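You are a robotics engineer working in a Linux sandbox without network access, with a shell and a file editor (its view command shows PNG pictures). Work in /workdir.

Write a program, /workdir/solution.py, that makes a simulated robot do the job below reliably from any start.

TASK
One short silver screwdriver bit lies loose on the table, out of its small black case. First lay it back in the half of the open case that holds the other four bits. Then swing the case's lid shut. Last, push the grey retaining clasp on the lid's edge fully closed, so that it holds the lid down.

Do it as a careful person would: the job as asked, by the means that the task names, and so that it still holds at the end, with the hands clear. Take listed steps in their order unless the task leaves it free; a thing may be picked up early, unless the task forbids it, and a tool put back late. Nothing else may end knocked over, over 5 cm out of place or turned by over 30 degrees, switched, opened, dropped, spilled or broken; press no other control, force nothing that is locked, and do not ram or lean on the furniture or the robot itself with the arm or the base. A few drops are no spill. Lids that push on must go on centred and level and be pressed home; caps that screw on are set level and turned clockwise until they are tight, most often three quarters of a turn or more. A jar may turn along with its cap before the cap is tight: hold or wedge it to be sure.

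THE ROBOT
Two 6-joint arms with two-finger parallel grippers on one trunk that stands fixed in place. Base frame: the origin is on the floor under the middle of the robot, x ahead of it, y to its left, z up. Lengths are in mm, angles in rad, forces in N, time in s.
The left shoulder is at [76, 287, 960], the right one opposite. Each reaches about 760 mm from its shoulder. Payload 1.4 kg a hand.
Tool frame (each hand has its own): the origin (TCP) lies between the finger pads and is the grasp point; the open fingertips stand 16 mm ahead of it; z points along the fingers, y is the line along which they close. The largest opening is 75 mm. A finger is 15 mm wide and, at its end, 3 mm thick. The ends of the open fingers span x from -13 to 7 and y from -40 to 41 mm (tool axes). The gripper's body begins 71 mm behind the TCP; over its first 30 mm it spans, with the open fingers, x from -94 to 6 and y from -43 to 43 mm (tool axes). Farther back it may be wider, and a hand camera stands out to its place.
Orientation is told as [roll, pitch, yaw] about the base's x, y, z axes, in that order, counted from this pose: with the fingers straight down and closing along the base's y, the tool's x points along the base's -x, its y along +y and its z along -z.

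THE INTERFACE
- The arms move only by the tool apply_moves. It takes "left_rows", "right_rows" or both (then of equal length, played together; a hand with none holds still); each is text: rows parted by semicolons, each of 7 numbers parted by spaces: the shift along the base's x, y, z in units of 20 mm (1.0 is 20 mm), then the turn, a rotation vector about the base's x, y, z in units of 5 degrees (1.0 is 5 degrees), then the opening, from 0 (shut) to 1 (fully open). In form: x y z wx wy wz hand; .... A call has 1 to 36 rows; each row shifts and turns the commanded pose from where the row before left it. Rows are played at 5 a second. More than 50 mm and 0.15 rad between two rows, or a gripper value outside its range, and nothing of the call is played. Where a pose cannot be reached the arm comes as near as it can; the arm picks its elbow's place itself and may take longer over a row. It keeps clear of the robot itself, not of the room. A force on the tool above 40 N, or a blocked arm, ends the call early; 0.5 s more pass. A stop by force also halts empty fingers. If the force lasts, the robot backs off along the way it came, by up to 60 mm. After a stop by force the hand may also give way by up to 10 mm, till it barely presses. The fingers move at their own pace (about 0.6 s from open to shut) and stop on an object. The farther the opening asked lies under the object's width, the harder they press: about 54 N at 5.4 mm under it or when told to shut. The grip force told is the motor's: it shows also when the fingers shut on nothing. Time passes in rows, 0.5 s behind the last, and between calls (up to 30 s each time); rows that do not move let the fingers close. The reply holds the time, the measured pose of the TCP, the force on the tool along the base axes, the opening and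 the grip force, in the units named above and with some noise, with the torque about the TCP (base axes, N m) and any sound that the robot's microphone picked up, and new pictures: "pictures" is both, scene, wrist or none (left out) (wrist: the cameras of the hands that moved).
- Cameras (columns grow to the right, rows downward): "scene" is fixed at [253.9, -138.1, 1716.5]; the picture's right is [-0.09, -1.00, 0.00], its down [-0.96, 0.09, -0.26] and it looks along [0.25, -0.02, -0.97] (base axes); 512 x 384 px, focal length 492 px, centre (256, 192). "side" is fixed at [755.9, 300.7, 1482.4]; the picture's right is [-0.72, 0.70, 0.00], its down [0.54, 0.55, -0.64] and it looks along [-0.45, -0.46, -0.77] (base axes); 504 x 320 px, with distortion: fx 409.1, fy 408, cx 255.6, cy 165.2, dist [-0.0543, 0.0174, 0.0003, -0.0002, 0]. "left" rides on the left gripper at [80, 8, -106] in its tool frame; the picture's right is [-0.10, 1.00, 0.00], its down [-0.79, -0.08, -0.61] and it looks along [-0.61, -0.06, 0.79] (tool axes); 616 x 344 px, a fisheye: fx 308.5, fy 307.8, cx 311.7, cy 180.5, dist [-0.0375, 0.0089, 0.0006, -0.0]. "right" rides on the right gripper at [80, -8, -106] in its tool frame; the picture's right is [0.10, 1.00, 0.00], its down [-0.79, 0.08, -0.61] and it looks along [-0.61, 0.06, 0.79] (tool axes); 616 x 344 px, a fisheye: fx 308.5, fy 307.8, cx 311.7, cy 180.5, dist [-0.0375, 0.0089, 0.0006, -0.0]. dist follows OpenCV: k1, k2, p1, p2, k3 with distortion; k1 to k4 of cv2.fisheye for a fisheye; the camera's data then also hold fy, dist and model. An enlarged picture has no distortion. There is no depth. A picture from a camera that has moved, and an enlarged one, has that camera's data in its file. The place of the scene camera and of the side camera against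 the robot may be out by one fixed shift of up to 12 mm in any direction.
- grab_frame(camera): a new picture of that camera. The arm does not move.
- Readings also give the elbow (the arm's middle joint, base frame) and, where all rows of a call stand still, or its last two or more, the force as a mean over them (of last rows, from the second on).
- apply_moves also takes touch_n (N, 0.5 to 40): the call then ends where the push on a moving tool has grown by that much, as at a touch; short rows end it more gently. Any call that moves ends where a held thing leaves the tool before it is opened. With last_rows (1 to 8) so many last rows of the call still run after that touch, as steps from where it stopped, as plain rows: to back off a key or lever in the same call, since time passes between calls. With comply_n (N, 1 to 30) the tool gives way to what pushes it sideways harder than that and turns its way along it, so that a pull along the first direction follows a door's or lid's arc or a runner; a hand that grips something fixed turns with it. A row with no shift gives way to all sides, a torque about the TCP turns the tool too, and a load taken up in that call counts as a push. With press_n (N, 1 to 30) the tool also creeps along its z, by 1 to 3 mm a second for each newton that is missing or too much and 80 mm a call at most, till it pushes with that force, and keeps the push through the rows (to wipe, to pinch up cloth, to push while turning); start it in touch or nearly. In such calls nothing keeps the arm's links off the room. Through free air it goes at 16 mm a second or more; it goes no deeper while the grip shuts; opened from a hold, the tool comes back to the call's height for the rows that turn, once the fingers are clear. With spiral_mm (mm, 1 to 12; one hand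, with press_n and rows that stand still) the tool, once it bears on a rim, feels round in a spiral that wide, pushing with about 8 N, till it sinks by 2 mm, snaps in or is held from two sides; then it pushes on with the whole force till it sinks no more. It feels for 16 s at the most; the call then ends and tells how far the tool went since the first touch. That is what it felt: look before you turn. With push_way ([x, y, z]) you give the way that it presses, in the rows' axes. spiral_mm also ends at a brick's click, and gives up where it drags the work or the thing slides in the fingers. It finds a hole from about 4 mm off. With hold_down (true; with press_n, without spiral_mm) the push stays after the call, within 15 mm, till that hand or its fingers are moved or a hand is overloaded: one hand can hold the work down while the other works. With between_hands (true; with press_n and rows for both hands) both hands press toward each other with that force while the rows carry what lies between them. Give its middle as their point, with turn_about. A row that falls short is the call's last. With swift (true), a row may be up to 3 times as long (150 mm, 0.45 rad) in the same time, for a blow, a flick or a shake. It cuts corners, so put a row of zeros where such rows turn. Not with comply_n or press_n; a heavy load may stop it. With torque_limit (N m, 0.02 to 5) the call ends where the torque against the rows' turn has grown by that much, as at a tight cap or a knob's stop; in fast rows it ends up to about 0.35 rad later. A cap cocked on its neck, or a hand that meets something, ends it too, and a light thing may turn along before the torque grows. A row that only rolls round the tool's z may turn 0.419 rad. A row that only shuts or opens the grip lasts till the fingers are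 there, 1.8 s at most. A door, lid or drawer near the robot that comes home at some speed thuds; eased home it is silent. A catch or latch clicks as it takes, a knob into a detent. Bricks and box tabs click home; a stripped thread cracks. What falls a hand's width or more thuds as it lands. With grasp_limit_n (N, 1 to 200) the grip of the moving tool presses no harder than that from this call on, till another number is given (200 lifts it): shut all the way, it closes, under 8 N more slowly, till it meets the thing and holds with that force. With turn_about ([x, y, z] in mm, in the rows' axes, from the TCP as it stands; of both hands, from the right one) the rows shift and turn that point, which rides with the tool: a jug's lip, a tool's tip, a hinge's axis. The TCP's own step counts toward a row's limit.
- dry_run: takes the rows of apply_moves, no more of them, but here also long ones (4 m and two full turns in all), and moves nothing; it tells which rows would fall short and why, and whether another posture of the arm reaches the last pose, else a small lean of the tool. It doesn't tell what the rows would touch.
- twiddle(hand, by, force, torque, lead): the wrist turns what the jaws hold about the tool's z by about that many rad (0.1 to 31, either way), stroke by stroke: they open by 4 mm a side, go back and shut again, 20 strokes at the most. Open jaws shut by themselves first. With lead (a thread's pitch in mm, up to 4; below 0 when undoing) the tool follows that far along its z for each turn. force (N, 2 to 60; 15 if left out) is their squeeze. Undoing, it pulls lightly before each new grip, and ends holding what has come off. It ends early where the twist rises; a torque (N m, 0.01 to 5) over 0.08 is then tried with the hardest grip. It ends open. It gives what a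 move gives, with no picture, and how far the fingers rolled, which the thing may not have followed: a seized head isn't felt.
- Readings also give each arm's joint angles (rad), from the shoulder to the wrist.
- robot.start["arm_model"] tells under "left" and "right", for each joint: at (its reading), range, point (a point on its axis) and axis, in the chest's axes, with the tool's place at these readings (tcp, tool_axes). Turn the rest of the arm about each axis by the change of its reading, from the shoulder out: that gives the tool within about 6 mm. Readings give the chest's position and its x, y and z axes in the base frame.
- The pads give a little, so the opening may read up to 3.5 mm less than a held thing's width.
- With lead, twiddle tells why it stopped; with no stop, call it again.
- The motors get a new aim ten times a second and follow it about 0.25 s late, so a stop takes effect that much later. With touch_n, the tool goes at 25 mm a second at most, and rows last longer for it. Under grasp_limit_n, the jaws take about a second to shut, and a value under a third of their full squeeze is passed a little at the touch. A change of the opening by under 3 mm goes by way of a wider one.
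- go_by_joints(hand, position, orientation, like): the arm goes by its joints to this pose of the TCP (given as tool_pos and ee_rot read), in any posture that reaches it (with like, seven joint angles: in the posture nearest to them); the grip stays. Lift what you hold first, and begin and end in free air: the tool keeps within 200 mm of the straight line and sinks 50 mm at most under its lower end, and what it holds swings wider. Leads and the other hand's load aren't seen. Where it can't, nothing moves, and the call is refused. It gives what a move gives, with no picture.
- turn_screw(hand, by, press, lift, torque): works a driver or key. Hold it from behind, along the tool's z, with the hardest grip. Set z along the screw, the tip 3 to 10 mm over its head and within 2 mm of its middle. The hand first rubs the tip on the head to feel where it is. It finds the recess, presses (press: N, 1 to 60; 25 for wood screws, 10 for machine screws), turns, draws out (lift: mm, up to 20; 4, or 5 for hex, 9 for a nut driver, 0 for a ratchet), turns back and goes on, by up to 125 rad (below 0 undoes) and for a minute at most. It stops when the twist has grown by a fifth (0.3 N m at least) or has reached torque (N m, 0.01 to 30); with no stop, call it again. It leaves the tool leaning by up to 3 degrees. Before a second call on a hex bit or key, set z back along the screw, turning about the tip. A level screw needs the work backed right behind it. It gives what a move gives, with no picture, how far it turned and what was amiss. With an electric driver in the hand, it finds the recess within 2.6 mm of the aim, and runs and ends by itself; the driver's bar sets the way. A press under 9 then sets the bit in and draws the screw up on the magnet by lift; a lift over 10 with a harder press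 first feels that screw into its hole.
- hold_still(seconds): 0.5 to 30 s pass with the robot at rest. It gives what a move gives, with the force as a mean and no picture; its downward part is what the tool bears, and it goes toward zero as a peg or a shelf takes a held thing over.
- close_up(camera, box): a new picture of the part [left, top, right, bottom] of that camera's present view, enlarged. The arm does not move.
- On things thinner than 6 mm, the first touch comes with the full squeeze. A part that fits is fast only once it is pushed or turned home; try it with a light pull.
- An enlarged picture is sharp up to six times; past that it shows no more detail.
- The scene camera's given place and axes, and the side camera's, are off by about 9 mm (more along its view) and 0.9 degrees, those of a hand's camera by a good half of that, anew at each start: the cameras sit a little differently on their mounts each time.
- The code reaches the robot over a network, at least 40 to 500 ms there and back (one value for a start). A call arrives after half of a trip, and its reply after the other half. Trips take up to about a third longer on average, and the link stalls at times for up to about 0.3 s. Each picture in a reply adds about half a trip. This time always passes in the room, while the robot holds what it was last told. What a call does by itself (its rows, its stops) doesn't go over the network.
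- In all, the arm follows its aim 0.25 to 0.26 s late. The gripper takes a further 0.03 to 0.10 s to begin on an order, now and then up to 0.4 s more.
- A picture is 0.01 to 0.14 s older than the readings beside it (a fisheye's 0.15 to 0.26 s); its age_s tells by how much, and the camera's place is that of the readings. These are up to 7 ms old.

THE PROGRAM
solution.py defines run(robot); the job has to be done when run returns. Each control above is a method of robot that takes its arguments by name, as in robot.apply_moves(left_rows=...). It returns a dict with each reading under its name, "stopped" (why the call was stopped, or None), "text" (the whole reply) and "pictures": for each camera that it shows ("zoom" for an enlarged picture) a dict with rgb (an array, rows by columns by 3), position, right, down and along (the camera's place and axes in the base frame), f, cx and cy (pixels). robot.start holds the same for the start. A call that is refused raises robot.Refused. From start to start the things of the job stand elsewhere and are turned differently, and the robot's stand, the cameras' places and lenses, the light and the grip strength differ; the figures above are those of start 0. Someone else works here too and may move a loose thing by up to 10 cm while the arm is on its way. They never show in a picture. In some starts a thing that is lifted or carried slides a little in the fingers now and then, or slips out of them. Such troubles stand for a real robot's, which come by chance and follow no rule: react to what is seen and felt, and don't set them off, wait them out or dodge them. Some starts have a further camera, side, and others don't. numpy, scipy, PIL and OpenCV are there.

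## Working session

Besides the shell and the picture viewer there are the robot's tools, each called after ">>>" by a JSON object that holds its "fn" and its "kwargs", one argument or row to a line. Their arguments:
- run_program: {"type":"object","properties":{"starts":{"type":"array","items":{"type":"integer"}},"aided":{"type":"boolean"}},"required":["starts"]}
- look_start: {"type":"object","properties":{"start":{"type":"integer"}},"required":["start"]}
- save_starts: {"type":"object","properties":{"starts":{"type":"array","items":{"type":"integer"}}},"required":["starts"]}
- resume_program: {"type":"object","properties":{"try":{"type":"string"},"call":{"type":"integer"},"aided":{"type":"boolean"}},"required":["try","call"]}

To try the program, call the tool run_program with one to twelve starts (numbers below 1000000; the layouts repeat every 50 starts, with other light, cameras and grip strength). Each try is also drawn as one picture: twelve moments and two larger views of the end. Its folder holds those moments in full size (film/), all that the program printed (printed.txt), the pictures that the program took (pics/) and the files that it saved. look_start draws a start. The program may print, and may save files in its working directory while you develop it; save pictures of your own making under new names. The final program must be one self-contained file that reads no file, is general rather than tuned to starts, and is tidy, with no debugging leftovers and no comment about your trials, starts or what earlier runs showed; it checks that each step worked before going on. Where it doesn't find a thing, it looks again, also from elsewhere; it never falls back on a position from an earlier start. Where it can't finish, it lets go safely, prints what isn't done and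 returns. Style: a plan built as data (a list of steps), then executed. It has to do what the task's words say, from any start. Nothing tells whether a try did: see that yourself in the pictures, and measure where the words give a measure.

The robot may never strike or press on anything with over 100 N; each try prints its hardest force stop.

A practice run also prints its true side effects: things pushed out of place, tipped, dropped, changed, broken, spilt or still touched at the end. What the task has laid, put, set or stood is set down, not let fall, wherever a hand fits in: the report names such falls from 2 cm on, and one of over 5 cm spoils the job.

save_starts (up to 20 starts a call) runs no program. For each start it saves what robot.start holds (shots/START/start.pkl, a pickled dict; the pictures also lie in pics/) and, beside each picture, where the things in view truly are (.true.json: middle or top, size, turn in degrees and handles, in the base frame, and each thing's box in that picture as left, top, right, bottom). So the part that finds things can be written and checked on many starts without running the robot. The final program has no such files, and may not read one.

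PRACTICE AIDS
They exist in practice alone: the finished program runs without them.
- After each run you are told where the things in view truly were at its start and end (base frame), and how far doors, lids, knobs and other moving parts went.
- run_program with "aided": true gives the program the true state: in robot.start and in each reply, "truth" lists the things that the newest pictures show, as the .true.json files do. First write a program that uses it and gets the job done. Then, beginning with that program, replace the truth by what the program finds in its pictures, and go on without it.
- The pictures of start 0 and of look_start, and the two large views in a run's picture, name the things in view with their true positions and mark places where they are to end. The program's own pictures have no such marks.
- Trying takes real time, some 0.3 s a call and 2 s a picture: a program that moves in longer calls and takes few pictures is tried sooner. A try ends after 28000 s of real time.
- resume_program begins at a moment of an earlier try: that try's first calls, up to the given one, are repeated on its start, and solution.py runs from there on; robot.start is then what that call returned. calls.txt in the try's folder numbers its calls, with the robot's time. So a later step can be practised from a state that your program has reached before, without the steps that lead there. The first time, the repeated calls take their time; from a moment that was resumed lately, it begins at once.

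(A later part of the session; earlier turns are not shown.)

```bash
cd /workdir && cat mk.sh && wc -l src/*.py dev/wrap.py && cat src/a_geom.py src/b_vis.py
```

```text
#!/bin/bash
# mk.sh experiment.py : build a dev solution
cat src/[a-y]_*.py dev/wrap.py "$@" > solution.py && python3 -m py_compile solution.py
  126 src/a_geom.py
  300 src/b_vis.py
  243 src/c_arm.py
  362 src/d_job.py
   38 dev/wrap.py
 1069 total
"""Lay the loose bit in its case, swing the lid shut and push the clasp closed.

The arms' readings are off by millimetres and degrees, so every close move is aimed
by the hand's own camera: a model of the case is fitted to its outline in the picture,
and the camera is tied to the hand by the fingertips that it sees.

Case frame: origin on the table under the middle of the half with the bits, x along
the hinge, y toward the open lid, z up. Poses are 4 x 4 matrices; lengths are in mm.
"""
from collections import namedtuple
from functools import lru_cache
from itertools import product

import cv2
import numpy as np
from scipy import ndimage
from scipy.optimize import least_squares
from scipy.spatial.transform import Rotation

TABLE_Z = 800.0
HINGE = np.array([0.0, 34.6, 17.7])
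CLASP_PIVOT = np.array([0.0, 103.5, 15.0])      # with the lid open
SLOTS = (-30.0, -15.0, 0.0, 15.0, 30.0)         # x of the five slots
BIT_RADIUS = 3.2
FULL_OPENING = 75.0
TIP = np.array([0.0, 0.0, 16.0])                # middle of the fingers' ends, tool frame
FINGERS_DOWN = np.diag([-1.0, 1.0, -1.0])
X, Y, Z = np.eye(3)


class Trouble(Exception):
    """A step did not work, or a thing was not found."""


# ---------------------------------------------------------------- geometry

def unit(v):
    return v / np.linalg.norm(v, axis=-1, keepdims=True)


def turn(rotvec):
    return Rotation.from_rotvec(rotvec).as_matrix()


def spin(axis, degrees):
    return turn(np.asarray(axis) * np.radians(degrees))


def rotvec_of(rot):
    return Rotation.from_matrix(rot).as_rotvec()


def pose(rot=np.eye(3), at=(0, 0, 0)):
    frame = np.eye(4)
    frame[:3, :3], frame[:3, 3] = rot, at
    return frame


def inverse(frame):
    return pose(frame[:3, :3].T, -frame[:3, :3].T @ frame[:3, 3])


def apply(frame, points):
    return np.asarray(points, float) @ frame[:3, :3].T + frame[:3, 3]


def about(point, rot):
    return pose(rot, point - rot @ point)


def shifted(frame, shift):
    return pose(at=shift) @ frame


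def heading(v):
    return np.degrees(np.arctan2(v[1], v[0]))


def angle_between(a, b):
    return np.degrees(np.linalg.norm(rotvec_of(a[:3, :3] @ b[:3, :3].T)))


def prism(x0, x1, y0, y1, z0, z1, corner=0.0):
    """The vertices of a box, its upright edges rounded by `corner`."""
    cuts = ((corner, 0), (0.3 * corner, 0.3 * corner), (0, corner)) if corner else ((0, 0),)
    return np.array([(x + sx * a, y + sy * b, z)
                     for x, sx in ((x0, 1), (x1, -1)) for y, sy in ((y0, 1), (y1, -1))
                     for a, b in cuts for z in (z0, z1)], float)


def shell(y0, y1):
    """One half of the case, with its chamfered foot."""
    return np.r_[prism(-52.5, 52.5, y0, y1, 1.7, 17.6, 4.1), prism(-50.9, 50.9, y0 + 1.6, y1 - 1.6, 0, 0, 3.3)[::2]]


BASE, LID = shell(-33.0, 33.0), shell(36.3, 102.3)
CLASP = prism(-27, 27, 102.5, 123.5, 14.2, 15.8)
CATCH = prism(-15, 15, -37, -32, 8, 11.7)
KNUCKLES = prism(-40, 40, 32, 37.2, 15.5, 20)
CAMERA_STALK = prism(0, 100, -20, 20, -135, -85)     # tool frame


def lid_frame(lid):
    return about(HINGE, spin(X, lid))


def clasp_frame(lid, clasp):
    return lid_frame(lid) @ about(CLASP_PIVOT, spin(X, clasp))


def case_solids(lid, clasp):
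    """The case as convex solids, for these angles (degrees from open) of lid and clasp."""
    return [BASE, apply(lid_frame(lid), LID), apply(clasp_frame(lid, clasp), CLASP),
            CATCH, KNUCKLES]


def hand_solids(opening):
    """The fingers and the gripper's body as convex solids in the tool frame."""
    solids = [prism(-94, 12, -60, 60, -100, -62)]
    sections = ((16, -5, 5, 2.5), (-10, -22, 6, 7.5), (-62, -75, 8, 32))   # z, back, front, thickness
    for side in (-1, 1):
        for pair in (sections[:2], sections[1:]):
            solids.append(np.array([(x, side * (opening / 2 + y), z) for z, back, front, thick in pair
                                    for x in (back, front) for y in (0, thick)], float))
    return solids


# ---------------------------------------------------------------- pictures

class View:
    """A picture with its camera, and its colours measured against the tan of the table.

    On the table, `light` and `warm` are 1 and `pale` is 0. `warm` is low on dark grey;
    `pale` is 1 on any grey or silver. `free` is 0 where the robot's own hand is seen.
    """

    def __init__(self, picture, place=None):
        axes = np.array([picture['right'], picture['down'], picture['along']], float).T
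        self.place = pose(Rotation.from_matrix(axes).as_matrix(), picture['position'])
        if place is not None:
            self.place = place
        self.focal = np.array([picture['f'], picture.get('fy', picture['f'])])
        self.centre = np.array([picture['cx'], picture['cy']]) - 0.5
        self.model, self.dist = picture.get('model'), picture.get('dist')
        self.rgb = picture['rgb'].astype(np.float32)
        self.size = np.array(self.rgb.shape[1::-1])
        red, green, blue = self.rgb.transpose(2, 0, 1)
        tan = (red - blue) * (green > 0.68 * red)
        table = np.median(self.rgb[tan >= 0.6 * max(np.percentile(tan, 92), 0)], 0) + 1
        red, self.light, blue = (self.rgb / table).transpose(2, 0, 1)
        self.warm = (red - 0.53 * blue) / 0.47
        self.pale = np.clip((blue - red) / (0.19 * (blue + red) + 0.05), -0.5, 1.2)
        self.odd = np.minimum(np.hypot(self.pale, 8 * (red - self.light) / (red + self.light + 0.2)), 1.2)
        self.free = np.ones(red.shape, np.float32)

    def _stretch(self, r):
        terms = self.dist if self.model == 'fisheye' else self.dist[:2]
        return 1 + sum(k * r ** (2 * i + 2) for i, k in enumerate(terms))

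    def pixels(self, points):
        local = apply(inverse(self.place), points)
        flat = local[..., :2] / np.maximum(local[..., 2:], 1e-3)
        if self.model:
            r = np.maximum(np.linalg.norm(flat, axis=-1, keepdims=True), 1e-9)
            bent = np.arctan(r) if self.model == 'fisheye' else np.minimum(r, 1.2)
            flat = flat * (bent / r if self.model == 'fisheye' else 1) * self._stretch(bent)
        return flat * self.focal + self.centre

    def rays(self, pixels):
        flat = (np.asarray(pixels, float) - self.centre) / self.focal
        if self.model:
            r = bent = np.maximum(np.linalg.norm(flat, axis=-1, keepdims=True), 1e-9)
            for _ in range(6):
                bent = r / self._stretch(bent)
            flat = flat / r * (np.tan(np.minimum(bent, 1.5)) if self.model == 'fisheye' else bent)
        return unit(np.concatenate([flat, np.ones_like(flat[..., :1])], -1)) @ self.place[:3, :3].T

    def sample(self, image, pixels, outside=0.0):
        return ndimage.map_coordinates(image, [pixels[..., 1], pixels[..., 0]], order=1, cval=outside)

    def paint(self, solids, frame, shrink=1):
        """The picture of these solids as a mask."""
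        mask = np.zeros(self.size[::-1] // shrink, np.uint8)
        for solid in solids:
            spots = np.clip((self.pixels(apply(frame, solid)) + 0.5) / shrink - 0.5, -5000, 5000)
            cv2.fillConvexPoly(mask, cv2.convexHull(np.round(spots).astype(np.int32)), 1)
        return mask

    def hide(self, solids, frame, margin):
        """Leave these solids, with a margin in mm around them, out of every search."""
        grow = margin * self.focal[0] / np.linalg.norm(frame[:3, 3] - self.place[:3, 3])
        self.free *= cv2.distanceTransform(1 - self.paint(solids, frame), cv2.DIST_L2, 3) > grow


def outline(view, solids, frame):
    """Spots on the solids' common outline, each as (solid, vertex, next vertex, fraction)."""
    to_camera = inverse(view.place) @ frame
    depth = np.linalg.norm(to_camera[:3, 3])
    local = [apply(to_camera, solid) for solid in solids]
    flats = [(depth * v[:, :2] / np.maximum(v[:, 2:], 1)).astype(np.float32) for v in local]
    hulls = [cv2.convexHull(flat, returnPoints=False)[:, 0] for flat in flats]
    spots = []
    for k, hull in enumerate(hulls):
        for i, j in zip(hull, np.roll(hull, -1)):
            count = int(np.linalg.norm(flats[k][i] - flats[k][j]) / 1.8)
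            if count >= 2:
                spots += [(k, i, j, (n + 0.5) / count) for n in range(count)]
    spots = np.array(spots)
    points = spot_points(local, spots)[0]
    flat = depth * points[:, :2] / np.maximum(points[:, 2:], 1)
    keep = np.ones(len(spots), bool)
    for k, hull in enumerate(hulls):
        corners = flats[k][hull]
        along = unit(np.roll(corners, -1, 0) - corners)
        beyond = ((flat[:, None] - corners) * np.c_[along[:, 1], -along[:, 0]]).sum(-1).max(1)
        keep &= (spots[:, 0] == k) | (beyond > 2.0)
    return spots[keep]


def spot_points(solids, spots):
    """Where the spots of an outline lie, and the directions of their edges."""
    first = np.cumsum([0] + [len(solid) for solid in solids])[spots[:, 0].astype(int)]
    vertices = np.concatenate(solids)
    a, b = vertices[first + spots[:, 1].astype(int)], vertices[first + spots[:, 2].astype(int)]
    return a + (b - a) * spots[:, 3:], unit(b - a)


def find_edges(view, solids, frame, reach):
    """For each visible spot of the outline, the step from grey to table within `reach` pixels."""
    spots = outline(view, solids, frame)
    points, directions = spot_points(solids, spots)
    at = view.pixels(apply(frame, points))
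    along = unit(view.pixels(apply(frame, points + 0.1 * directions)) - at)
    out = np.c_[along[:, 1], -along[:, 0]]
    seen = view.sample(view.free, at) > 0.99
    spots, at, along, out = spots[seen], at[seen], along[seen], out[seen]
    steps = np.arange(-reach - 5, reach + 5.1, 0.5)
    line = at[:, None] + steps[:, None] * out[:, None]
    profile = np.mean([view.sample(view.warm, line + k * along[:, None], np.nan) for k in (-1.5, 0, 1.5)], 0)
    slope = 2 * ndimage.gaussian_filter1d(profile, 2, axis=1, order=1)[:, 10:-10]
    inside, outside = profile[:, 2:-18], profile[:, 18:-2]
    score = np.nan_to_num(slope) * (inside < 0.45) * (outside > np.maximum(0.22, 1.6 * inside))
    rows, best = np.arange(len(at)), np.clip(score.argmax(1), 1, score.shape[1] - 2)
    before, peak, after = (np.nan_to_num(slope[rows, best + k]) for k in (-1, 0, 1))
    offset = steps[10 + best] + 0.5 * np.clip(0.5 * (before - after) / (before - 2 * peak + after - 1e-9), -1, 1)
    return spots, at + offset[:, None] * out, out, score[rows, best] > 0.025, offset


class Fit:
    """The case as fitted to one picture. `score` is the share of its outline that was met."""

    def __init__(self, frame, lid, clasp, score=0.0, count=0):
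        self.frame, self.lid, self.clasp, self.score, self.count = frame, lid, clasp, score, count

    def solids(self):
        return case_solids(self.lid, self.clasp)


def refine_case(view, fit, reaches, free_lid=False, free_clasp=False, tilt_weight=1.0):
    """Pull the model's outline onto the edges in the picture."""
    start, middle = fit, np.array([0, 30.0, 10])
    scale = view.focal[0] / np.linalg.norm(apply(fit.frame, middle) - view.place[:3, 3])
    weights = np.array([tilt_weight, tilt_weight, 0.1, 0.03, 0.03, 0.03,
                        0.02 if free_lid else 100, 0.02 if free_clasp else 100])

    def varied(x):
        return Fit(start.frame @ shifted(about(middle, turn(np.radians(x[:3]))), x[3:6]),
                   start.lid + x[6], start.clasp + x[7])

    def misses(x):
        trial = varied(x)
        points = apply(trial.frame, spot_points(trial.solids(), spots[found])[0])
        off = ((view.pixels(points) - edges[found]) * out[found]).sum(1)
        return np.r_[off * np.sqrt(trust), x * weights]

    x = np.zeros(8)
    for reach in reaches:
        spots, edges, out, found, offset = find_edges(view, fit.solids(), fit.frame, reach)
        if found.sum() < 25:
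            return Fit(fit.frame, fit.lid, fit.clasp)
        for _ in range(3):
            trust = 1 / (1 + (offset[found] / (0.25 * reach)) ** 2)
            x = least_squares(misses, x, method='lm', max_nfev=40).x
            offset[found] = misses(x)[:-8] / np.sqrt(trust)
        fit = varied(x)
    _, _, _, found, offset = find_edges(view, fit.solids(), fit.frame, 3)
    met = found & (np.abs(offset) < max(1.0, 0.5 * scale))
    fit.score, fit.count = met.sum() / max(len(met), 1), met.sum()
    return fit


def align_case(view, fit, shrink=4, slack=45):
    """Slide, scale and turn the model's silhouette to where the picture is greyest."""
    grey = cv2.resize((1 - 2 * np.clip(view.warm, 0, 1)) * view.free, tuple(view.size // shrink),
                      interpolation=cv2.INTER_AREA)
    grey = np.pad(grey.astype(np.float32), slack)
    middle = np.mean([solid.mean(0) for solid in fit.solids()[:2]], 0)
    eye, band = view.place[:3, 3], np.ones((7, 7), np.uint8)
    best = (-np.inf,)
    for yaw in (-8, -4, 0, 4, 8):
        for stretch in (-0.08, 0, 0.08):
            frame = shifted(fit.frame @ about(middle, spin(Z, yaw)), stretch * (apply(fit.frame, middle) - eye))
            mask = view.paint(fit.solids(), frame, shrink)
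            template = (2.0 * mask - cv2.dilate(mask, band) - 0.8 * cv2.erode(mask, band)).astype(np.float32)
            match = cv2.matchTemplate(grey, template, cv2.TM_CCORR) / (np.abs(template).sum() + 1)
            _, value, _, corner = cv2.minMaxLoc(match)
            if value > best[0]:
                best = (value, frame, (np.array(corner) - slack) * shrink)
    _, frame, slide = best
    centre = apply(frame, middle)
    ray = view.rays(view.pixels(centre) + slide)
    return Fit(shifted(frame, eye + ray * np.linalg.norm(centre - eye) - centre), fit.lid, fit.clasp)


def fit_case(view, guess, **options):
    """Fit the case near a guess, and search wider if it is not there."""
    fit = refine_case(view, guess, (12, 8, 5, 3), **options)
    if fit.score < 0.85:
        wider = refine_case(view, align_case(view, guess), (16, 12, 8, 5, 3, 3), **options)
        fit = max(fit, wider, key=lambda f: f.score * min(f.count, 120))
    return fit


def finger_apex(view, guess, body):
    """The pixel of a finger's far end. `body` is a pixel well within that finger."""
    dark = ndimage.gaussian_filter(view.warm, 0.7)
    labels, _ = ndimage.label(dark < 0.55)
    col, row = np.clip(np.round(body).astype(int), 0, view.size - 1)
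    if not labels[row, col]:
        return None
    rows, cols = np.nonzero(labels == labels[row, col])
    per_mm = view.focal[0] / 143
    near = np.hypot(cols - guess[0], rows - guess[1]) < 18 * per_mm
    if near.sum() < 20:
        return None
    rows, cols = rows[near], cols[near]
    top = rows.min()
    cap, shoulder = rows <= top + 1.5 * per_mm, np.abs(rows - top - 5 * per_mm) <= 0.5
    if not shoulder.any() or not 3.5 < np.ptp(cols[shoulder]) / per_mm < 10:
        return None
    return np.array([cols[cap].mean(), rows[cap].mean()])



def search(view, plane, half, step, yaws, rate):
    """Redraw the picture on a plane, and find the place and yaw on it that `rate` likes best.

    `rate` is given mean(channel, x0, x1, y0, y1, default): the mean over a box round each place.
    """
    count = 2 * int(half / step) + 1
    axis = (np.arange(count) - count // 2) * step
    spots = view.pixels(apply(plane, np.dstack([*np.meshgrid(axis, axis), np.zeros((count, count))])))
    fine = np.linalg.norm(spots[count // 2, count // 2] - spots[count // 2, count // 2 + 1])
    layers = {name: cv2.remap(cv2.GaussianBlur(getattr(view, name) * view.free, (0, 0), 0.4 * fine),
                              spots.astype(np.float32), None, cv2.INTER_LINEAR)
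              for name in ('warm', 'pale', 'light', 'odd', 'free')}
    pad = int(130 / step)
    best = (-np.inf, plane)
    for yaw in yaws:
        rotation = cv2.getRotationMatrix2D((count // 2, count // 2), yaw, 1)
        sums = {name: np.pad(cv2.integral(cv2.warpAffine(layer, rotation, (count, count)), sdepth=cv2.CV_32F),
                             pad, mode='edge') for name, layer in layers.items()}

        def mean(channel, x0, x1, y0, y1, default):
            c0, c1, r0, r1 = (pad + int(np.floor(v / step + 1)) for v in (x0, x1, y0, y1))
            total, seen = (s[r1:r1 + count, c1:c1 + count] - s[r0:r0 + count, c1:c1 + count]
                           - s[r1:r1 + count, c0:c0 + count] + s[r0:r0 + count, c0:c0 + count]
                           for s in (sums[channel], sums['free']))
            return np.where(seen > 0.4 * (c1 - c0) * (r1 - r0), total / np.maximum(seen, 0.1), np.float32(default))

        score = cv2.GaussianBlur(rate(mean), (0, 0), 0.8)
        row, col = np.unravel_index(score.argmax(), score.shape)
        if score[row, col] > best[0]:
            best = (score[row, col], plane @ pose(spin(Z, yaw)) @ pose(at=(axis[col], axis[row], 0)))
    return best


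def rate_bit(mean):
    """A pale shaft and then a dark tip along +x, with bare table all round them."""
    sides = (-25, 25, 6.5, 10), (-25, 25, -10, -6.5), (-35, -30, -5, 5), (30, 35, -5, 5)
    clutter = np.max([mean('odd', *box, 0.2) for box in sides], 0) - 0.08
    ground = np.min([mean('light', *box, 0.85) for box in sides[:2] + sides[3:]], 0)
    shaft = np.minimum(mean('pale', -25, -8, -3, 3, 0), mean('pale', -8, 9, -3, 3, 0)) - clutter
    tip = 1 - mean('light', 9, 24, -2, 2, 1) / np.maximum(ground, 0.3)
    return np.minimum(shaft, tip) + 0.4 * (shaft + tip) - 0.15 * mean('pale', -30, -25, -3, 3, 0) - clutter


def rate_bar(mean):
    """The bit from close by, where its sides mirror the table: a narrow grey bar."""
    def grey(*box):
        return 0.5 * mean('pale', *box, 0.0).clip(0, 1) - mean('warm', *box, 0.65)

    bar = sum(grey(x, x + 10, -1.5, 1.5) for x in range(-25, 25, 10)) / 5
    sides = np.maximum(grey(-25, 25, 3, 5.5), grey(-25, 25, -5.5, -3))
    ends = grey(19, 25, -1.5, 1.5) - grey(25, 31, -1.5, 1.5) + grey(-25, -19, -1.5, 1.5) - grey(-31, -25, -1.5, 1.5)
    return 0.6 * (bar - sides) + 0.2 * ends


def rate_case(far):
    """A dark slab that reaches from the front wall to y = `far`, with bare table round it."""
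    def rate(mean):
        inside = np.max([mean('warm', x, x + 22, y, y + 20, 1) for x in (-46, 24) for y in (-27, far - 26)], 0)
        sides = (-72, -62, -33, far), (62, 72, -33, far), (-52, 52, -56, -44), (-52, 52, far + 10, far + 22)
        around = np.array([mean('warm', *box, 0.6).clip(0, 1) for box in sides])
        bits = mean('light', -36, 36, -14, 14, 0) - mean('light', -36, 36, far - 47, far - 19, 0)
        edge = mean('warm', -52, 52, -33, far, 1)
        return (around.min(0) + around.mean(0) - np.abs(inside) - edge) / 2 + 0.3 * bits.clip(-0.3, 0.3)
    return rate


def filled_slots(view, frame):
    """For each slot of the open case, whether a silver shaft lies in it."""
    def brightness(x, y, z):
        points = [(x + dx, y + dy, z) for dx in np.arange(-2.5, 3, 1) for dy in range(-6, 7, 2)]
        return view.sample(view.light, view.pixels(apply(frame, points))).mean()

    shafts = np.array([max(brightness(x + dx, 0, 8.5) for dx in (-3, 0, 3)) for x in SLOTS])
    floor = np.median([brightness(x, 69, 3) for x in SLOTS])
    print('  slots', ' '.join('%.2f' % v for v in shafts), '| %.2f' % floor)  #dbg
    return list(shafts > floor + 0.4 * (np.median(shafts) - floor))


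def on_table(view, point):
    """The point of the table that is seen in the same direction."""
    eye = view.place[:3, 3]
    return eye + (point - eye) * (TABLE_Z - eye[2]) / (point[2] - eye[2])
```

```bash
cd /workdir && cat src/c_arm.py src/d_job.py dev/wrap.py
```

```text
# ---------------------------------------------------------------- arms

class Arm:
    """One arm: its kinematics, its moves and its hand camera."""

    FRICTION = np.array([3, 12, 9.5, 6, 1.5, 4]) / 1000    # how far each joint trails its aim, rad
    CLEARANCE = np.array([0.1, 0.1, 0.25, 0.03, 0.1, 0.1])  # kept from the joints' ends, rad

    def __init__(self, robot, side):
        self.robot, self.side = robot, side
        self.handy = 45 if side == 'right' else -45     # the yaw at which its wrist has most room
        model = robot.start['arm_model'][side]
        chest = pose(np.array(robot.start['chest axes']).T, robot.start['chest position'])
        self.real = np.linalg.norm(model['axis'], axis=1) > 0.5
        self.zero, self.range = np.array(model['at'])[self.real], np.array(model['range'])[self.real]
        self.pivots = apply(chest, model['point'])[self.real]
        self.axes = unit(np.array(model['axis'])[self.real] @ chest[:3, :3].T)
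        self.tool = chest @ pose(Rotation.from_matrix(np.array(model['tool_axes']).T).as_matrix(), model['tcp'])
        self.lag = np.zeros(6)
        self.heard = ''
        self.case = None
        self.grip = FULL_OPENING
        self.read(robot.start)
        self.picture = robot.start['pictures'][side]
        self.mount = inverse(self.pose) @ View(self.picture).place
        self.calibrated = False

    def read(self, reply):
        rot = Rotation.from_euler('xyz', reply[self.side + '_ee_rot']).as_matrix() @ FINGERS_DOWN
        self.pose = pose(rot, reply[self.side + '_tool_pos'])
        self.opening = reply[self.side + '_opening']
        self.force = np.array(reply[self.side + '_contact_force'])
        self.joints = self.solve(self.pose, np.array(reply[self.side + '_joint angles'])[self.real])[0]

    @property
    def tip(self):
        return apply(self.pose, TIP)

    def forward(self, joints):
        """The tool's pose and the Jacobian."""
        frame, pivots, axes = np.eye(4), [], []
        turns = turn(self.axes * (joints - self.zero)[:, None])
        for pivot, axis, rot in zip(self.pivots, self.axes, turns):
            pivots.append(apply(frame, pivot))
            axes.append(frame[:3, :3] @ axis)
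            frame = frame @ about(pivot, rot)
        frame = frame @ self.tool
        return frame, np.vstack([np.cross(axes, frame[:3, 3] - pivots).T, np.transpose(axes)])

    def solve(self, target, joints=None):
        """The joint angles nearest to this pose, and by how much they miss it."""
        joints = self.zero if joints is None else joints
        weight = np.array([1, 1, 1, 200, 200, 200.0])
        for _ in range(25):
            frame, jacobian = self.forward(joints)
            miss, jacobian = step_between(frame, target) * weight, jacobian * weight[:, None]
            if np.linalg.norm(miss) < 0.02:
                break
            change = jacobian.T @ np.linalg.solve(jacobian @ jacobian.T + 9 * np.eye(6), miss)
            joints = np.clip(joints + change / max(1, 2.5 * np.abs(change).max()), *self.range.T)
        return joints, np.linalg.norm(miss)

    def outward(self, target):
        return unit((apply(target, (-44, 0, -180)) - self.pivots[0]) * (1, 1, 0))

    def reaches(self, target, spare):
        """Whether this pose is reached with the joints clear of their ends, and `spare` mm farther out and up."""
        joints, miss = self.solve(shifted(target, spare * (self.outward(target) + 0.5 * Z)))
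        room = np.minimum(joints - self.range[:, 0], self.range[:, 1] - joints)
        return miss < 0.5 and (room > self.CLEARANCE).all()

    def within_reach(self, target):
        """The pose itself, or else with the fingers leaning outward as little as it takes to reach it."""
        axis, point = np.cross(self.outward(target), Z), apply(target, TIP)
        for lean in (*range(12), *range(12, 41, 2)):
            leaning = about(point, spin(axis, lean)) @ target
            if self.reaches(leaning, 12):
                return leaning
        raise Trouble(f'the {self.side} arm cannot reach that far')

    def play(self, steps):
        """Send steps (shift, rotation vector) as rows; returns why the call was stopped, if it was."""
        rows = [' '.join(f'{v:.5f}' for v in (*step[:3] / 20, *np.degrees(step[3:]) / 5, self.grip / FULL_OPENING))
                for step in steps]
        for first in range(0, len(rows), 36):
            reply = self.robot.apply_moves(**{self.side + '_rows': ';'.join(rows[first:first + 36])})
            self.read(reply)
            self.heard += ''.join(line for line in reply['text'].splitlines() if line.startswith('heard'))
            if reply['stopped']:
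                return reply['stopped']
        return None

    def follow(self, path, pressing=False):
        """Go through these poses, a row each, leading every joint by its friction.

        What is left at the end counts as sag and is made up for, unless the hand is pressing.
        """
        joints, steps = self.joints, []
        aim = moved(self.pose, self.forward(joints)[1] @ self.lag)
        for target in map(self.within_reach, path):
            there = self.solve(target, joints)[0]
            moving = np.abs(there - joints) > 0.0015
            way = np.sign(there - joints)
            lead = np.clip(0.5 * (self.FRICTION + way * self.lag), self.FRICTION, 1.35 * self.FRICTION)
            self.lag = np.where(moving, way * lead, np.clip(self.lag, -1.7 * self.FRICTION, 1.7 * self.FRICTION))
            joints = np.where(moving, there, joints)
            next_aim = moved(target, self.forward(there)[1] @ self.lag)
            steps += split(step_between(aim, next_aim))
            aim = next_aim
        stopped = self.play(steps)
        self.lag += there - self.joints
        if not pressing:
            self.lag = np.clip(self.lag, -1.7 * self.FRICTION, 1.7 * self.FRICTION)
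        if stopped:
            self.lag[:] = 0
            raise Trouble(f'the {self.side} arm was stopped: {stopped}')

    def line(self, target, step):
        """Poses from here to the target: straight for the fingertips, or by the joints for a wide turn."""
        target = self.within_reach(target)
        first, last = self.joints, self.solve(target)[0]
        end, angle = apply(target, TIP), angle_between(self.pose, target)
        count = int(max(np.linalg.norm(end - self.tip) / step, np.abs(last - first)[[0, 3, 4, 5]].sum() / 0.11)) + 1
        path = []
        for share in np.arange(1, count) / count:
            point = self.tip + share * (end - self.tip)
            rot = turn(share * step_between(self.pose, target)[3:]) @ self.pose[:3, :3]
            if angle > 20:
                frame = self.forward(first + share * (last - first))[0]
                rot, point[:2] = frame[:3, :3], apply(frame, TIP)[:2]
            path.append(tip_at(point, rot))
        return path + [target]

    def move(self, target, step=30, pressing=False):
        self.follow(self.line(target, step), pressing)

    def rise(self, height, step=15):
        """Go straight up till the fingertips are at least this high over the table."""
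        if self.tip[2] < TABLE_Z + height - 3:
            self.move(shifted(self.pose, (TABLE_Z + height - self.tip[2]) * Z), step)

    def miss(self, target):
        return np.linalg.norm(self.tip - apply(target, TIP)) + 0.4 * angle_between(self.pose, self.within_reach(target))

    def settle(self, target, within=1.4, step=20):
        """Move, and then work off what friction and sag have left."""
        for _ in range(6):
            self.move(target, step)
            if self.miss(target) < within:
                return

    def touch_down(self):
        """Lower the fingers till they rest lightly on what is under them."""
        above, stalls = self.pose, 0
        for _ in range(9):
            height = self.tip[2]
            self.move(shifted(above, (height - 9 - apply(above, TIP)[2]) * Z), 3, pressing=True)
            print('    touch', self.tip, self.force)  #dbg
            stalls = stalls + 1 if height - self.tip[2] < 5 else 0
            if stalls and height - self.tip[2] < 2.5 * stalls - 1.5:
                return
        raise Trouble('the fingers did not meet the table')

    def set_grip(self, opening):
        self.grip = opening
        self.play([np.zeros(6)] * 3)

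    def at_case(self, point, rot, opening=0):
        """The pose with the lower finger's end at this point of the case, as this hand has seen it."""
        return against(self.case.frame, point, rot, opening)

    def look(self, points=None):
        """A picture from the hand, enlarged round these points if any, with the hand itself hidden."""
        if points is None:
            picture = self.robot.grab_frame(camera=self.side)['pictures'][self.side]
        else:
            picture = enlarge(self.robot, self.side, View(self.picture, self.pose @ self.mount), points)
        view = View(picture, self.pose @ self.mount)
        view.hide(hand_solids(self.opening), self.pose, 2.5)
        return view

    def calibrate(self):
        """Correct the camera's place on the hand by where it sees the open fingertips."""
        apexes = np.array([[6.0, side * (self.opening / 2 + 1.3), 11.6] for side in (-1, 1)])
        view = self.look(apply(self.pose, prism(-12, 18, -self.opening / 2 - 18, self.opening / 2 + 18, -8, 24)))
        view.place = self.mount
        seen = [finger_apex(view, view.pixels(apex), view.pixels(apex + [-8, 9 * np.sign(apex[1]), -32]))
                for apex in apexes]
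        if seen[0] is None or seen[1] is None:
            return False
        rays = view.rays(np.array(seen))
        rays /= (rays @ unit(self.mount[:3, 2] * [1, 0, 1]))[:, None]
        across = rays[1] - rays[0]
        eye = apexes.mean(0) - rays.mean(0) * (apexes[1, 1] - apexes[0, 1]) / np.linalg.norm(across)
        if np.linalg.norm(eye - self.mount[:3, 3]) > 22 or unit(across)[1] < np.cos(np.radians(3)):
            return False
        self.mount, self.calibrated = pose(self.mount[:3, :3], eye), True
        return True


def step_between(a, b):
    return np.r_[b[:3, 3] - a[:3, 3], rotvec_of(b[:3, :3] @ a[:3, :3].T)]


def split(step):
    """A step as so many equal rows as keep within a row's limits."""
    count = int(max(np.linalg.norm(step[:3]) / 48, np.linalg.norm(step[3:]) / 0.145)) + 1
    return [step / count] * count


def moved(frame, step):
    return pose(turn(step[3:]) @ frame[:3, :3], frame[:3, 3] + step[:3])


def tip_at(point, rot):
    """The tool pose with this orientation that has the fingertips at this point."""
    return pose(rot, np.asarray(point) - rot @ TIP)


def against(frame, point, rot, opening=0):
    """The tool pose with the lower finger's end at this point of a frame, turned by the frame's yaw."""
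    rot = spin(Z, heading(frame[:3, 0])) @ rot
    return tip_at(apply(frame, point) + rot[:, 1] * np.sign(rot[2, 1]) * opening / 2, rot)


def facing(yaw, lean=0.0, toward=0.0):
    """Fingers down and turned by `yaw`, then pointing by `lean` toward the heading `toward`."""
    return spin(spin(Z, toward) @ -Y, lean) @ spin(Z, yaw) @ FINGERS_DOWN


def rolled(yaw, pitch, roll):
    """Fingers down at this yaw, pitched away from the hand's camera, then rolled about a held bit."""
    return spin(spin(Z, yaw) @ X, roll) @ facing(yaw, pitch, yaw)


def enlarge(robot, camera, view, points):
    """An enlarged picture of the part of `view` that holds these points."""
    spots = view.pixels(points)
    low = np.clip(spots.min(0), 0, view.size - 24).astype(int)
    high = np.clip(spots.max(0), low + 24, view.size).astype(int)
    return robot.close_up(camera=camera, box=[*low.tolist(), *high.tolist()])['pictures']['zoom']


# ---------------------------------------------------------------- the job

class Job:
    """What is known of the scene, and the actions that the plan is made of."""

    PARKING = {'left': [(380, 300, 890), (370, 240, 890), (400, 370, 900), (360, 170, 890)],
               'right': [(370, -410, 890), (380, -330, 890), (360, -470, 890), (360, -250, 890)]}
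    LOOKOUTS = [('right', (330, -270, 960)), ('right', (330, -80, 960)), ('left', (330, 120, 960))]

    def __init__(self, robot):
        self.robot = robot
        self.arms = {side: Arm(robot, side) for side in ('left', 'right')}
        self.fixed = {name: View(robot.start['pictures'][name])
                      for name in ('scene', 'side') if name in robot.start['pictures']}
        self.case = None        # as the last wide look showed it; each arm has its own fit, arm.case
        self.bias = np.zeros(3)  # from there to where the hands find it
        self.filled = None      # which slots hold a bit
        self.bit = None         # the loose bit: origin in its middle, x toward its dark tip
        self.picker = None      # the arm that carries the bit
        self.pitch = self.lay_rot = self.slot = self.overhang = None

    # ---- looking

    def look(self, camera, points=None):
        if camera in self.arms:
            return self.arms[camera].look(points)
        if points is None:
            view = View(self.robot.grab_frame(camera=camera)['pictures'][camera])
        else:
            view = View(enlarge(self.robot, camera, self.fixed[camera], points))
        for arm in self.arms.values():
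            view.hide(hand_solids(arm.opening) + [CAMERA_STALK], arm.pose, 22)
        return view

    def cameras(self):
        """One camera after another: the fixed ones, then the hands' from above the table."""
        yield from self.fixed
        for side, point in self.LOOKOUTS:
            arm = self.arms[side]
            arm.rise(90)
            arm.move(tip_at(point, facing(0)))
            yield from (side, 'scene')
            self.park(arm)

    def find_case(self):
        """Find the case, open or shut, and see which slots hold a bit."""
        states = [(0, 102, 11, range(0, 360, 10))]      # lid's angle, far edge, height, yaws to try
        if self.case:
            states.append((180, 35, 22, heading(self.case.frame[:3, 0]) + np.arange(-60, 61, 10)))
        for camera in self.cameras():
            wide = self.look(camera)
            guesses = [(*search(wide, pose(at=(450, 0, TABLE_Z + height)), 380, 3, yaws, rate_case(far)), lid, height)
                       for lid, far, height, yaws in states]
            print('  case', camera, [round(float(g[0]), 2) for g in guesses])  #dbg
            for score, frame, lid, height in sorted(guesses, key=lambda guess: -guess[0]):
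                if score > 0.3 and self.examine_case(camera, shifted(frame, -height * Z), lid):
                    return
        raise Trouble('the case was not found')

    def examine_case(self, camera, frame, lid):
        """Whether an enlarged picture shows the case here; if so, note its state."""
        view = self.look(camera, apply(frame, prism(-80, 80, -80, 70 if lid else 150, 0, 35)))
        fit = max((fit_case(view, Fit(frame, lid, clasp), free_clasp=True) for clasp in ((0, 85) if lid else (0,))),
< truncated lines 308-331 >
...+ margin, -68 - margin, far + margin, 0, 38)))
        for other in self.arms.values():
            if other is not arm and np.linalg.norm(other.tip - arm.tip) < 200:
                view.hide(hand_solids(other.opening), arm.case.frame @ inverse(other.case.frame) @ other.pose, 6)
        fit = fit_case(view, arm.case, **options)
        print('  %s sees %.2f %d lid %.0f clasp %.0f tip' % (arm.side, fit.score, fit.count, fit.lid, fit.clasp), apply(inverse(fit.frame), arm.tip), 'tilt', np.degrees(rotvec_of(fit.frame[:3, :3])))  #dbg
        if fit.score < 0.5 or fit.count < 50:
            raise Trouble(f'the {arm.side} hand does not see the case where it should be')
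        arm.case = fit
        bias = (fit.frame[:3, 3] - self.case.frame[:3, 3]) * (1, 1, 0)
        if np.linalg.norm(bias) < 50:
            self.bias = bias

    def approach(self, arm, point, rot, opening=0, **options):
        """Come to a place well clear of the case, and find the case from there."""
        for margin in (35, 15, 15):
            arm.move(arm.at_case(point, rot, opening))
            self.see_case(arm, margin, **options)
            if arm.miss(arm.at_case(point, rot, opening)) < 12:
                return
        raise Trouble(f'the {arm.side} hand does not get a steady view of the case')

    def aim(self, arm, point, rot, within, opening=0, step=20, **options):
        """Bring the hand to a point of the case, looking till it is there."""
        for _ in range(4):
            arm.settle(arm.at_case(point, rot, opening), step=step)
            self.see_case(arm, **options)
            miss = arm.miss(arm.at_case(point, rot, opening))
            if miss < within:
                return
        if miss > 2 * within:
            raise Trouble(f'the {arm.side} hand does not come to rest at its place')

    def see_bit(self, floor, wide=False):
        """Find the bit in the hand's picture. `floor` is the table's height as this arm reads it."""
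        plane = pose(spin(Z, heading(self.bit[:3, 0])), (*self.bit[:2, 3], floor + 5))
        half = 120 if wide else 48
        view = self.picker.look(apply(plane, prism(-half, half, -half, half, 0, 0)))
        if wide:
            score, plane = search(view, plane, half + 30, 1, range(0, 360, 8), rate_bit)
            print('  hand finds bit %.2f' % score)  #dbg
            if score < 0.3:
                raise Trouble('the hand does not see the bit where it should be')
        score, plane = search(view, plane, 55, 0.5, np.arange(-12, 13, 1.5), rate_bar)
        print('  hand sees bit %.2f' % score, apply(inverse(self.picker.pose), plane[:3, 3]), '%.1f' % heading(plane[:3, 0]))  #dbg
        if score < 0.25:
            raise Trouble('the hand has lost sight of the bit')
        self.bit = shifted(plane, (BIT_RADIUS - 5) * Z)

    # ---- getting ready

    def park(self, arm):
        arm.rise(70)
        arm.grip = 55
        arm.move(tip_at(self.PARKING[arm.side][0], facing(0, 10)))

    def clear_hands(self):
        for arm in self.arms.values():
            self.park(arm)

    def calibrate_hands(self):
        for arm in self.arms.values():
            for point in self.PARKING[arm.side]:
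                if not arm.calibrated:
                    arm.grip = 55
                    arm.move(tip_at(point, facing(0, 10)))
                    arm.calibrate()
            if not arm.calibrated:
                raise Trouble(f'the {arm.side} camera does not show its fingertips')
            if np.linalg.norm(arm.tip - self.PARKING[arm.side][0]) > 30:
                self.park(arm)

    # ---- the bit

    def grasp(self, arm, pitch, rolls=range(0, 31, 5)):
        """The most upright pose in which this arm can take the bit by its shaft, or None."""
        point = apply(self.bit, (-4, 0, -BIT_RADIUS))
        yaws = sorted(heading(self.bit[:3, 0]) + np.array([-180, 0, 180]), key=lambda yaw: abs(yaw - arm.handy))[:2]
        for roll, yaw, sign in product(rolls, yaws, (1, -1)):
            target = tip_at(point, rolled(yaw, pitch, sign * roll))
            if arm.reaches(target, 22):
                return target
        return None

    def choose_grasp(self):
        """Choose the arm and the lean of its hand so that it reaches both the bit and the empty slot."""
        empty = [x for x, filled in zip(SLOTS, self.filled) if not filled]
        if not empty:
            raise Trouble('the case has no empty slot')
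        self.slot = empty[0]
        leans = sorted(product((0, 10, 20, 30), range(0, 31, 5), range(0, 36, 5)), key=lambda v: np.dot(v, (1, 2, 1.2)))
        for side in ('right', 'left') if self.bit[1, 3] < 100 else ('left', 'right'):
            arm = self.arms[side]
            takes = lru_cache(lambda pitch, roll: self.grasp(arm, pitch, [roll]) is not None)
            lays = lru_cache(lambda *lean: arm.reaches(arm.at_case((self.slot, 0, 15), rolled(*lean)), 22))
            for (pitch, pick_roll, lay_roll), yaw, sign in product(leans, (90, -90), (1, -1)):
                if takes(pitch, pick_roll) and lays(yaw, pitch, sign * lay_roll):
                    self.picker, self.pitch, self.lay_rot = arm, pitch, rolled(yaw, pitch, sign * lay_roll)
                    print('  plan', side, pitch, pick_roll, sign * lay_roll, yaw)  #dbg
                    return
        raise Trouble('no arm reaches both the bit and the case')

    def visit_slot(self):
        """See with the empty hand where the slot is, so that the bit can be carried there low."""
        self.picker.grip = 24
        self.approach(self.picker, (self.slot, 0, 55), self.lay_rot)

    def over_bit(self, height):
        target = self.grasp(self.picker, self.pitch)
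        if target is None:
            raise Trouble('the bit is out of reach')
        return shifted(target, height * Z)

    def pick_bit(self):
        arm = self.picker
        arm.move(self.over_bit(60))
        self.see_bit(TABLE_Z, wide=True)
        self.choose_grasp()
        if self.picker is not arm:
            raise Trouble('the bit now lies nearer to the other arm')
        arm.settle(self.over_bit(50), within=3)
        arm.settle(self.over_bit(26), within=2)
        self.see_bit(TABLE_Z)
        arm.settle(self.over_bit(24))
        for _ in range(4):
            arm.touch_down()
            self.see_bit(arm.tip[2] - 0.3 - 5.5 * np.sin(np.radians(self.pitch)))
            along, across, _ = apply(inverse(self.bit), arm.tip)
            askew = np.degrees(np.arcsin(arm.pose[:3, 1] @ self.bit[:3, 0]))
            print('  at bit', along, across, askew)  #dbg
            if -11 < along < 2 and abs(across) < 4.5 and abs(askew) < 7:
                break
            arm.move(shifted(arm.pose, 12 * Z), 6)
            arm.settle(self.over_bit(12))
        else:
            raise Trouble('the fingers did not come to stand round the bit')
        self.overhang = -along * np.sign(arm.pose[:3, 0] @ self.bit[:3, 0])
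        arm.set_grip(0)
        print('  gripped', arm.opening, arm.tip)  #dbg
        arm.move(shifted(arm.pose, 20 * Z), 5)
        self.check_hold()

    def check_hold(self):
        print('  hold', self.picker.opening)  #dbg
        self.picker.look(apply(self.picker.pose, prism(-35, 45, -30, 30, 0, 20)))  #dbg
        if not 2 < self.picker.opening < 9:
            raise Trouble('the bit is not between the fingers')

    def over_slot(self, height):
        """The place of the fingertips that has the held bit over the middle of the slot."""
        return self.slot, -self.overhang * np.sign(self.lay_rot[1, 0]), height

    def lay_bit(self):
        arm = self.picker
        arm.move(shifted(arm.pose, 12 * Z), 6)
        arm.move(arm.at_case(self.over_slot(32), self.lay_rot), 20)
        self.check_hold()
        self.see_case(arm)
        self.aim(arm, self.over_slot(24), self.lay_rot, 2.5, step=8)
        self.aim(arm, self.over_slot(12.5), self.lay_rot, 2.0, step=4)
        self.check_hold()
        arm.set_grip(11)
        arm.move(shifted(arm.pose, 45 * Z), 6)

    def bit_is_in(self):
        return self.filled is not None and all(self.filled)

    # ---- the lid and the clasp

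    def sides(self):
        """The arm on the hinge's side of the case, and the one on the catch's side."""
        return [self.arms[side] for side in ('left', 'right')[::1 if self.case.frame[1, 1] > 0 else -1]]

    def slant(self, arm, toward, lean, points, opening=0):
        """An orientation, leaning about toward this heading of the case, that reaches these points of it."""
        for swing, side in product((0, 5, -5, 10, -10, 15, -15, 20, -20, 25, -25, 30, -30), (90, -90)):
            rot = facing(toward + swing + side, lean, toward + swing)
            if all(arm.reaches(arm.at_case(point, rot, opening), 22) for point in points):
                print('  slant', arm.side, swing)  #dbg
                return rot
        raise Trouble(f'the {arm.side} arm cannot reach round the case')

    def swing_lid(self):
        """One hand lifts the lid by the clasp and tips it onto the other, which lowers it."""
        lifter, catcher = self.sides()
        lowering = [apply(lid_frame(angle), (20, 114, 17)) for angle in np.arange(140, 173, 3)]
        landing = np.linspace((20, -44, 27), (20, -48, 5), 32)
        slope = self.slant(catcher, 90, 50, [lowering[0], landing[-1]])
        catcher.grip = 0
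        self.approach(catcher, lowering[0] + (0, -10, 5), slope)
        self.aim(catcher, lowering[0], slope, 3)

        lifting = [apply(lid_frame(angle), (-26, 111, 9)) for angle in np.r_[0:100:5, 100:123:2.5]]
        rot = self.slant(lifter, -90, 50, lifting[::3], 40)
        lifter.grip = 40
        self.approach(lifter, (-26, 140, 50), rot, 40)
        self.aim(lifter, (-26, 135, 9), rot, 2.5, 40)
        lifter.move(lifter.at_case((-26, 112, 8), rot, 40), 6)
        lifter.follow([lifter.at_case(point, rot, 40) for point in lifting[:19]]); tr(self.robot, '90'); [a.look(apply(a.case.frame, prism(-70, 70, -60, 80, 0, 110))) for a in self.sides()]  #dbg
        lifter.follow([lifter.at_case(point, rot, 40) for point in lifting[19:]])
        tr(self.robot, 'tipped'); [a.look(apply(a.case.frame, prism(-70, 70, -60, 80, 0, 110))) for a in self.sides()]  #dbg
        lifter.move(lifter.at_case((-26, 70, 100), rot, 40))
        catcher.follow([catcher.at_case(point, slope) for point in lowering])
        catcher.follow([catcher.at_case(point, slope) for point in landing])
        catcher.move(catcher.at_case((20, -70, 14), slope), 3)
        tr(self.robot, 'lowered')  #dbg

    def lid_is_shut(self):
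        return self.case.lid > 177

    def push_clasp(self):
        """One hand holds the lid down; the other's fingertips swing the clasp down and in, beside the catch."""
        holder, pusher = self.sides()
        holder.grip = pusher.grip = 0
        rot = self.slant(holder, -90, 45, [(5, 10, 35), (5, 30, 70)])
        self.approach(holder, (5, 30, 70), rot, free_clasp=True)
        holder.settle(holder.at_case((5, 10, 44), rot), 3)
        holder.touch_down()

        rot = self.slant(pusher, 90, 45, [(22, -30, 5), (10, -75, 55)])
        self.approach(pusher, (10, -75, 55), rot, free_clasp=True)
        self.aim(pusher, (22, -49, 29), rot, 2.5, free_clasp=True)
        pusher.heard = ''
        arc = [apply(clasp_frame(180, angle), (22, 118, 13.5)) for angle in range(0, 91, 10)]
        pusher.follow([pusher.at_case(point, rot) for point in arc], pressing=True)
        for y in (-33, -30, -27, -24):
            if 'click' not in pusher.heard:
                tr(self.robot, 'no click yet %s' % apply(inverse(pusher.case.frame), pusher.tip))  #dbg
                pusher.move(pusher.at_case((22, y, 7), rot), 2, pressing=True)
        pusher.move(pusher.at_case((22, -60, 14), rot), 8)
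        holder.move(shifted(holder.pose, 35 * Z), 10)

    def clasp_is_closed(self):
        return 'click' in self.sides()[1].heard and self.case.lid > 177 and self.case.clasp > 60

    def let_go(self):
        pass

    def hands_are_ready(self):
        return self.case is not None


Step = namedtuple('Step', 'goal actions done')

PLAN = [
    Step('find the case', [Job.calibrate_hands, Job.find_case], Job.hands_are_ready),
    Step('lay the bit in the case',
         [Job.find_bit, Job.choose_grasp, Job.visit_slot, Job.pick_bit, Job.lay_bit], Job.bit_is_in),
    Step('swing the lid shut', [Job.swing_lid], Job.lid_is_shut),
    Step('push the clasp closed', [Job.push_clasp], Job.clasp_is_closed),
]


def carry_out(job, step, tries=4):
    for _ in range(tries):
        print('STEP', step.goal)  #dbg
        try:
            for action in step.actions:
                action(job)
        except Trouble as trouble:
            print(f'{step.goal}: {trouble}')
        job.clear_hands()
        job.find_case()
        if step.done(job):
            return True
    return False


def run(robot):
    job = Job(robot)
    for number, step in enumerate(PLAN):
        if not carry_out(job, step):
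            print('Not done:', '; '.join(step.goal for step in PLAN[number:]))
            return
    print('Done: the bit is in the case, the lid is shut and the clasp is closed.')


import pickle,builtins,io
np.set_printoptions(precision=1,suppress=True,linewidth=200)
_out=io.StringIO(); _fits=[]
def print(*a,**k):
    builtins.print(*a,file=_out,**k)
    t=str(a[0])
    if not t.startswith((' ','STEP')): builtins.print(*a,**k)
_fit_case=fit_case
def fit_case(view,guess,**o):
    f=_fit_case(view,guess,**o); _fits.append((_spy.n,view.place,np.packbits(view.free>.5),guess.__dict__.copy(),o,f.__dict__.copy())); return f
class Spy:
    def __init__(s,r): s._r=r; s.start=r.start; s.Refused=r.Refused; s.log=[('start',{},r.start)]; s.last=r.start; s.n=0
    def __getattr__(s,n):
        def f(**k):
            r=getattr(s._r,n)(**k); s.n+=1; s.log.append((n,k,r)); s.last=r
            ex=[x[:130] for x in r['text'].split('\n') if ('heard' in x or 'short' in x)]
            if r['stopped'] or ex: print('   !' if not r['stopped'] and ex==['heard: click'] else '!',s.n,r['stopped'],ex)
            return r
        return f
    def save(s):
        pickle.dump(s.log,open('log.pkl','wb')); pickle.dump(_fits,open('fits.pkl','wb')); open('dbg.txt','w').write(_out.getvalue())
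def truth(r):
    T={t['name']+('_top' if 'top' in t else ''):t for t in r.get('truth',[])}
    return T
experiment=run
def run(robot):
    global _spy
    _spy=s=Spy(robot)
    try: experiment(s)
    finally: s.save()
def tr(robot,tag=''):
    if 'truth' not in robot.start: return
    T=truth(robot.grab_frame(camera='side')) if 'side' in robot.start['pictures'] else {}
    if 'bit case lid' not in T: T=truth(robot.grab_frame(camera='scene'))
    g=lambda n,k:T.get(n,{}).get(k)
    print('  TRUE',tag,'lid',g('bit case lid','now'),'clasp',g('bit case clasp','now'),'case',g('bit case_top','top'),g('bit case_top','yaw'),g('bit case','tilt'))
```

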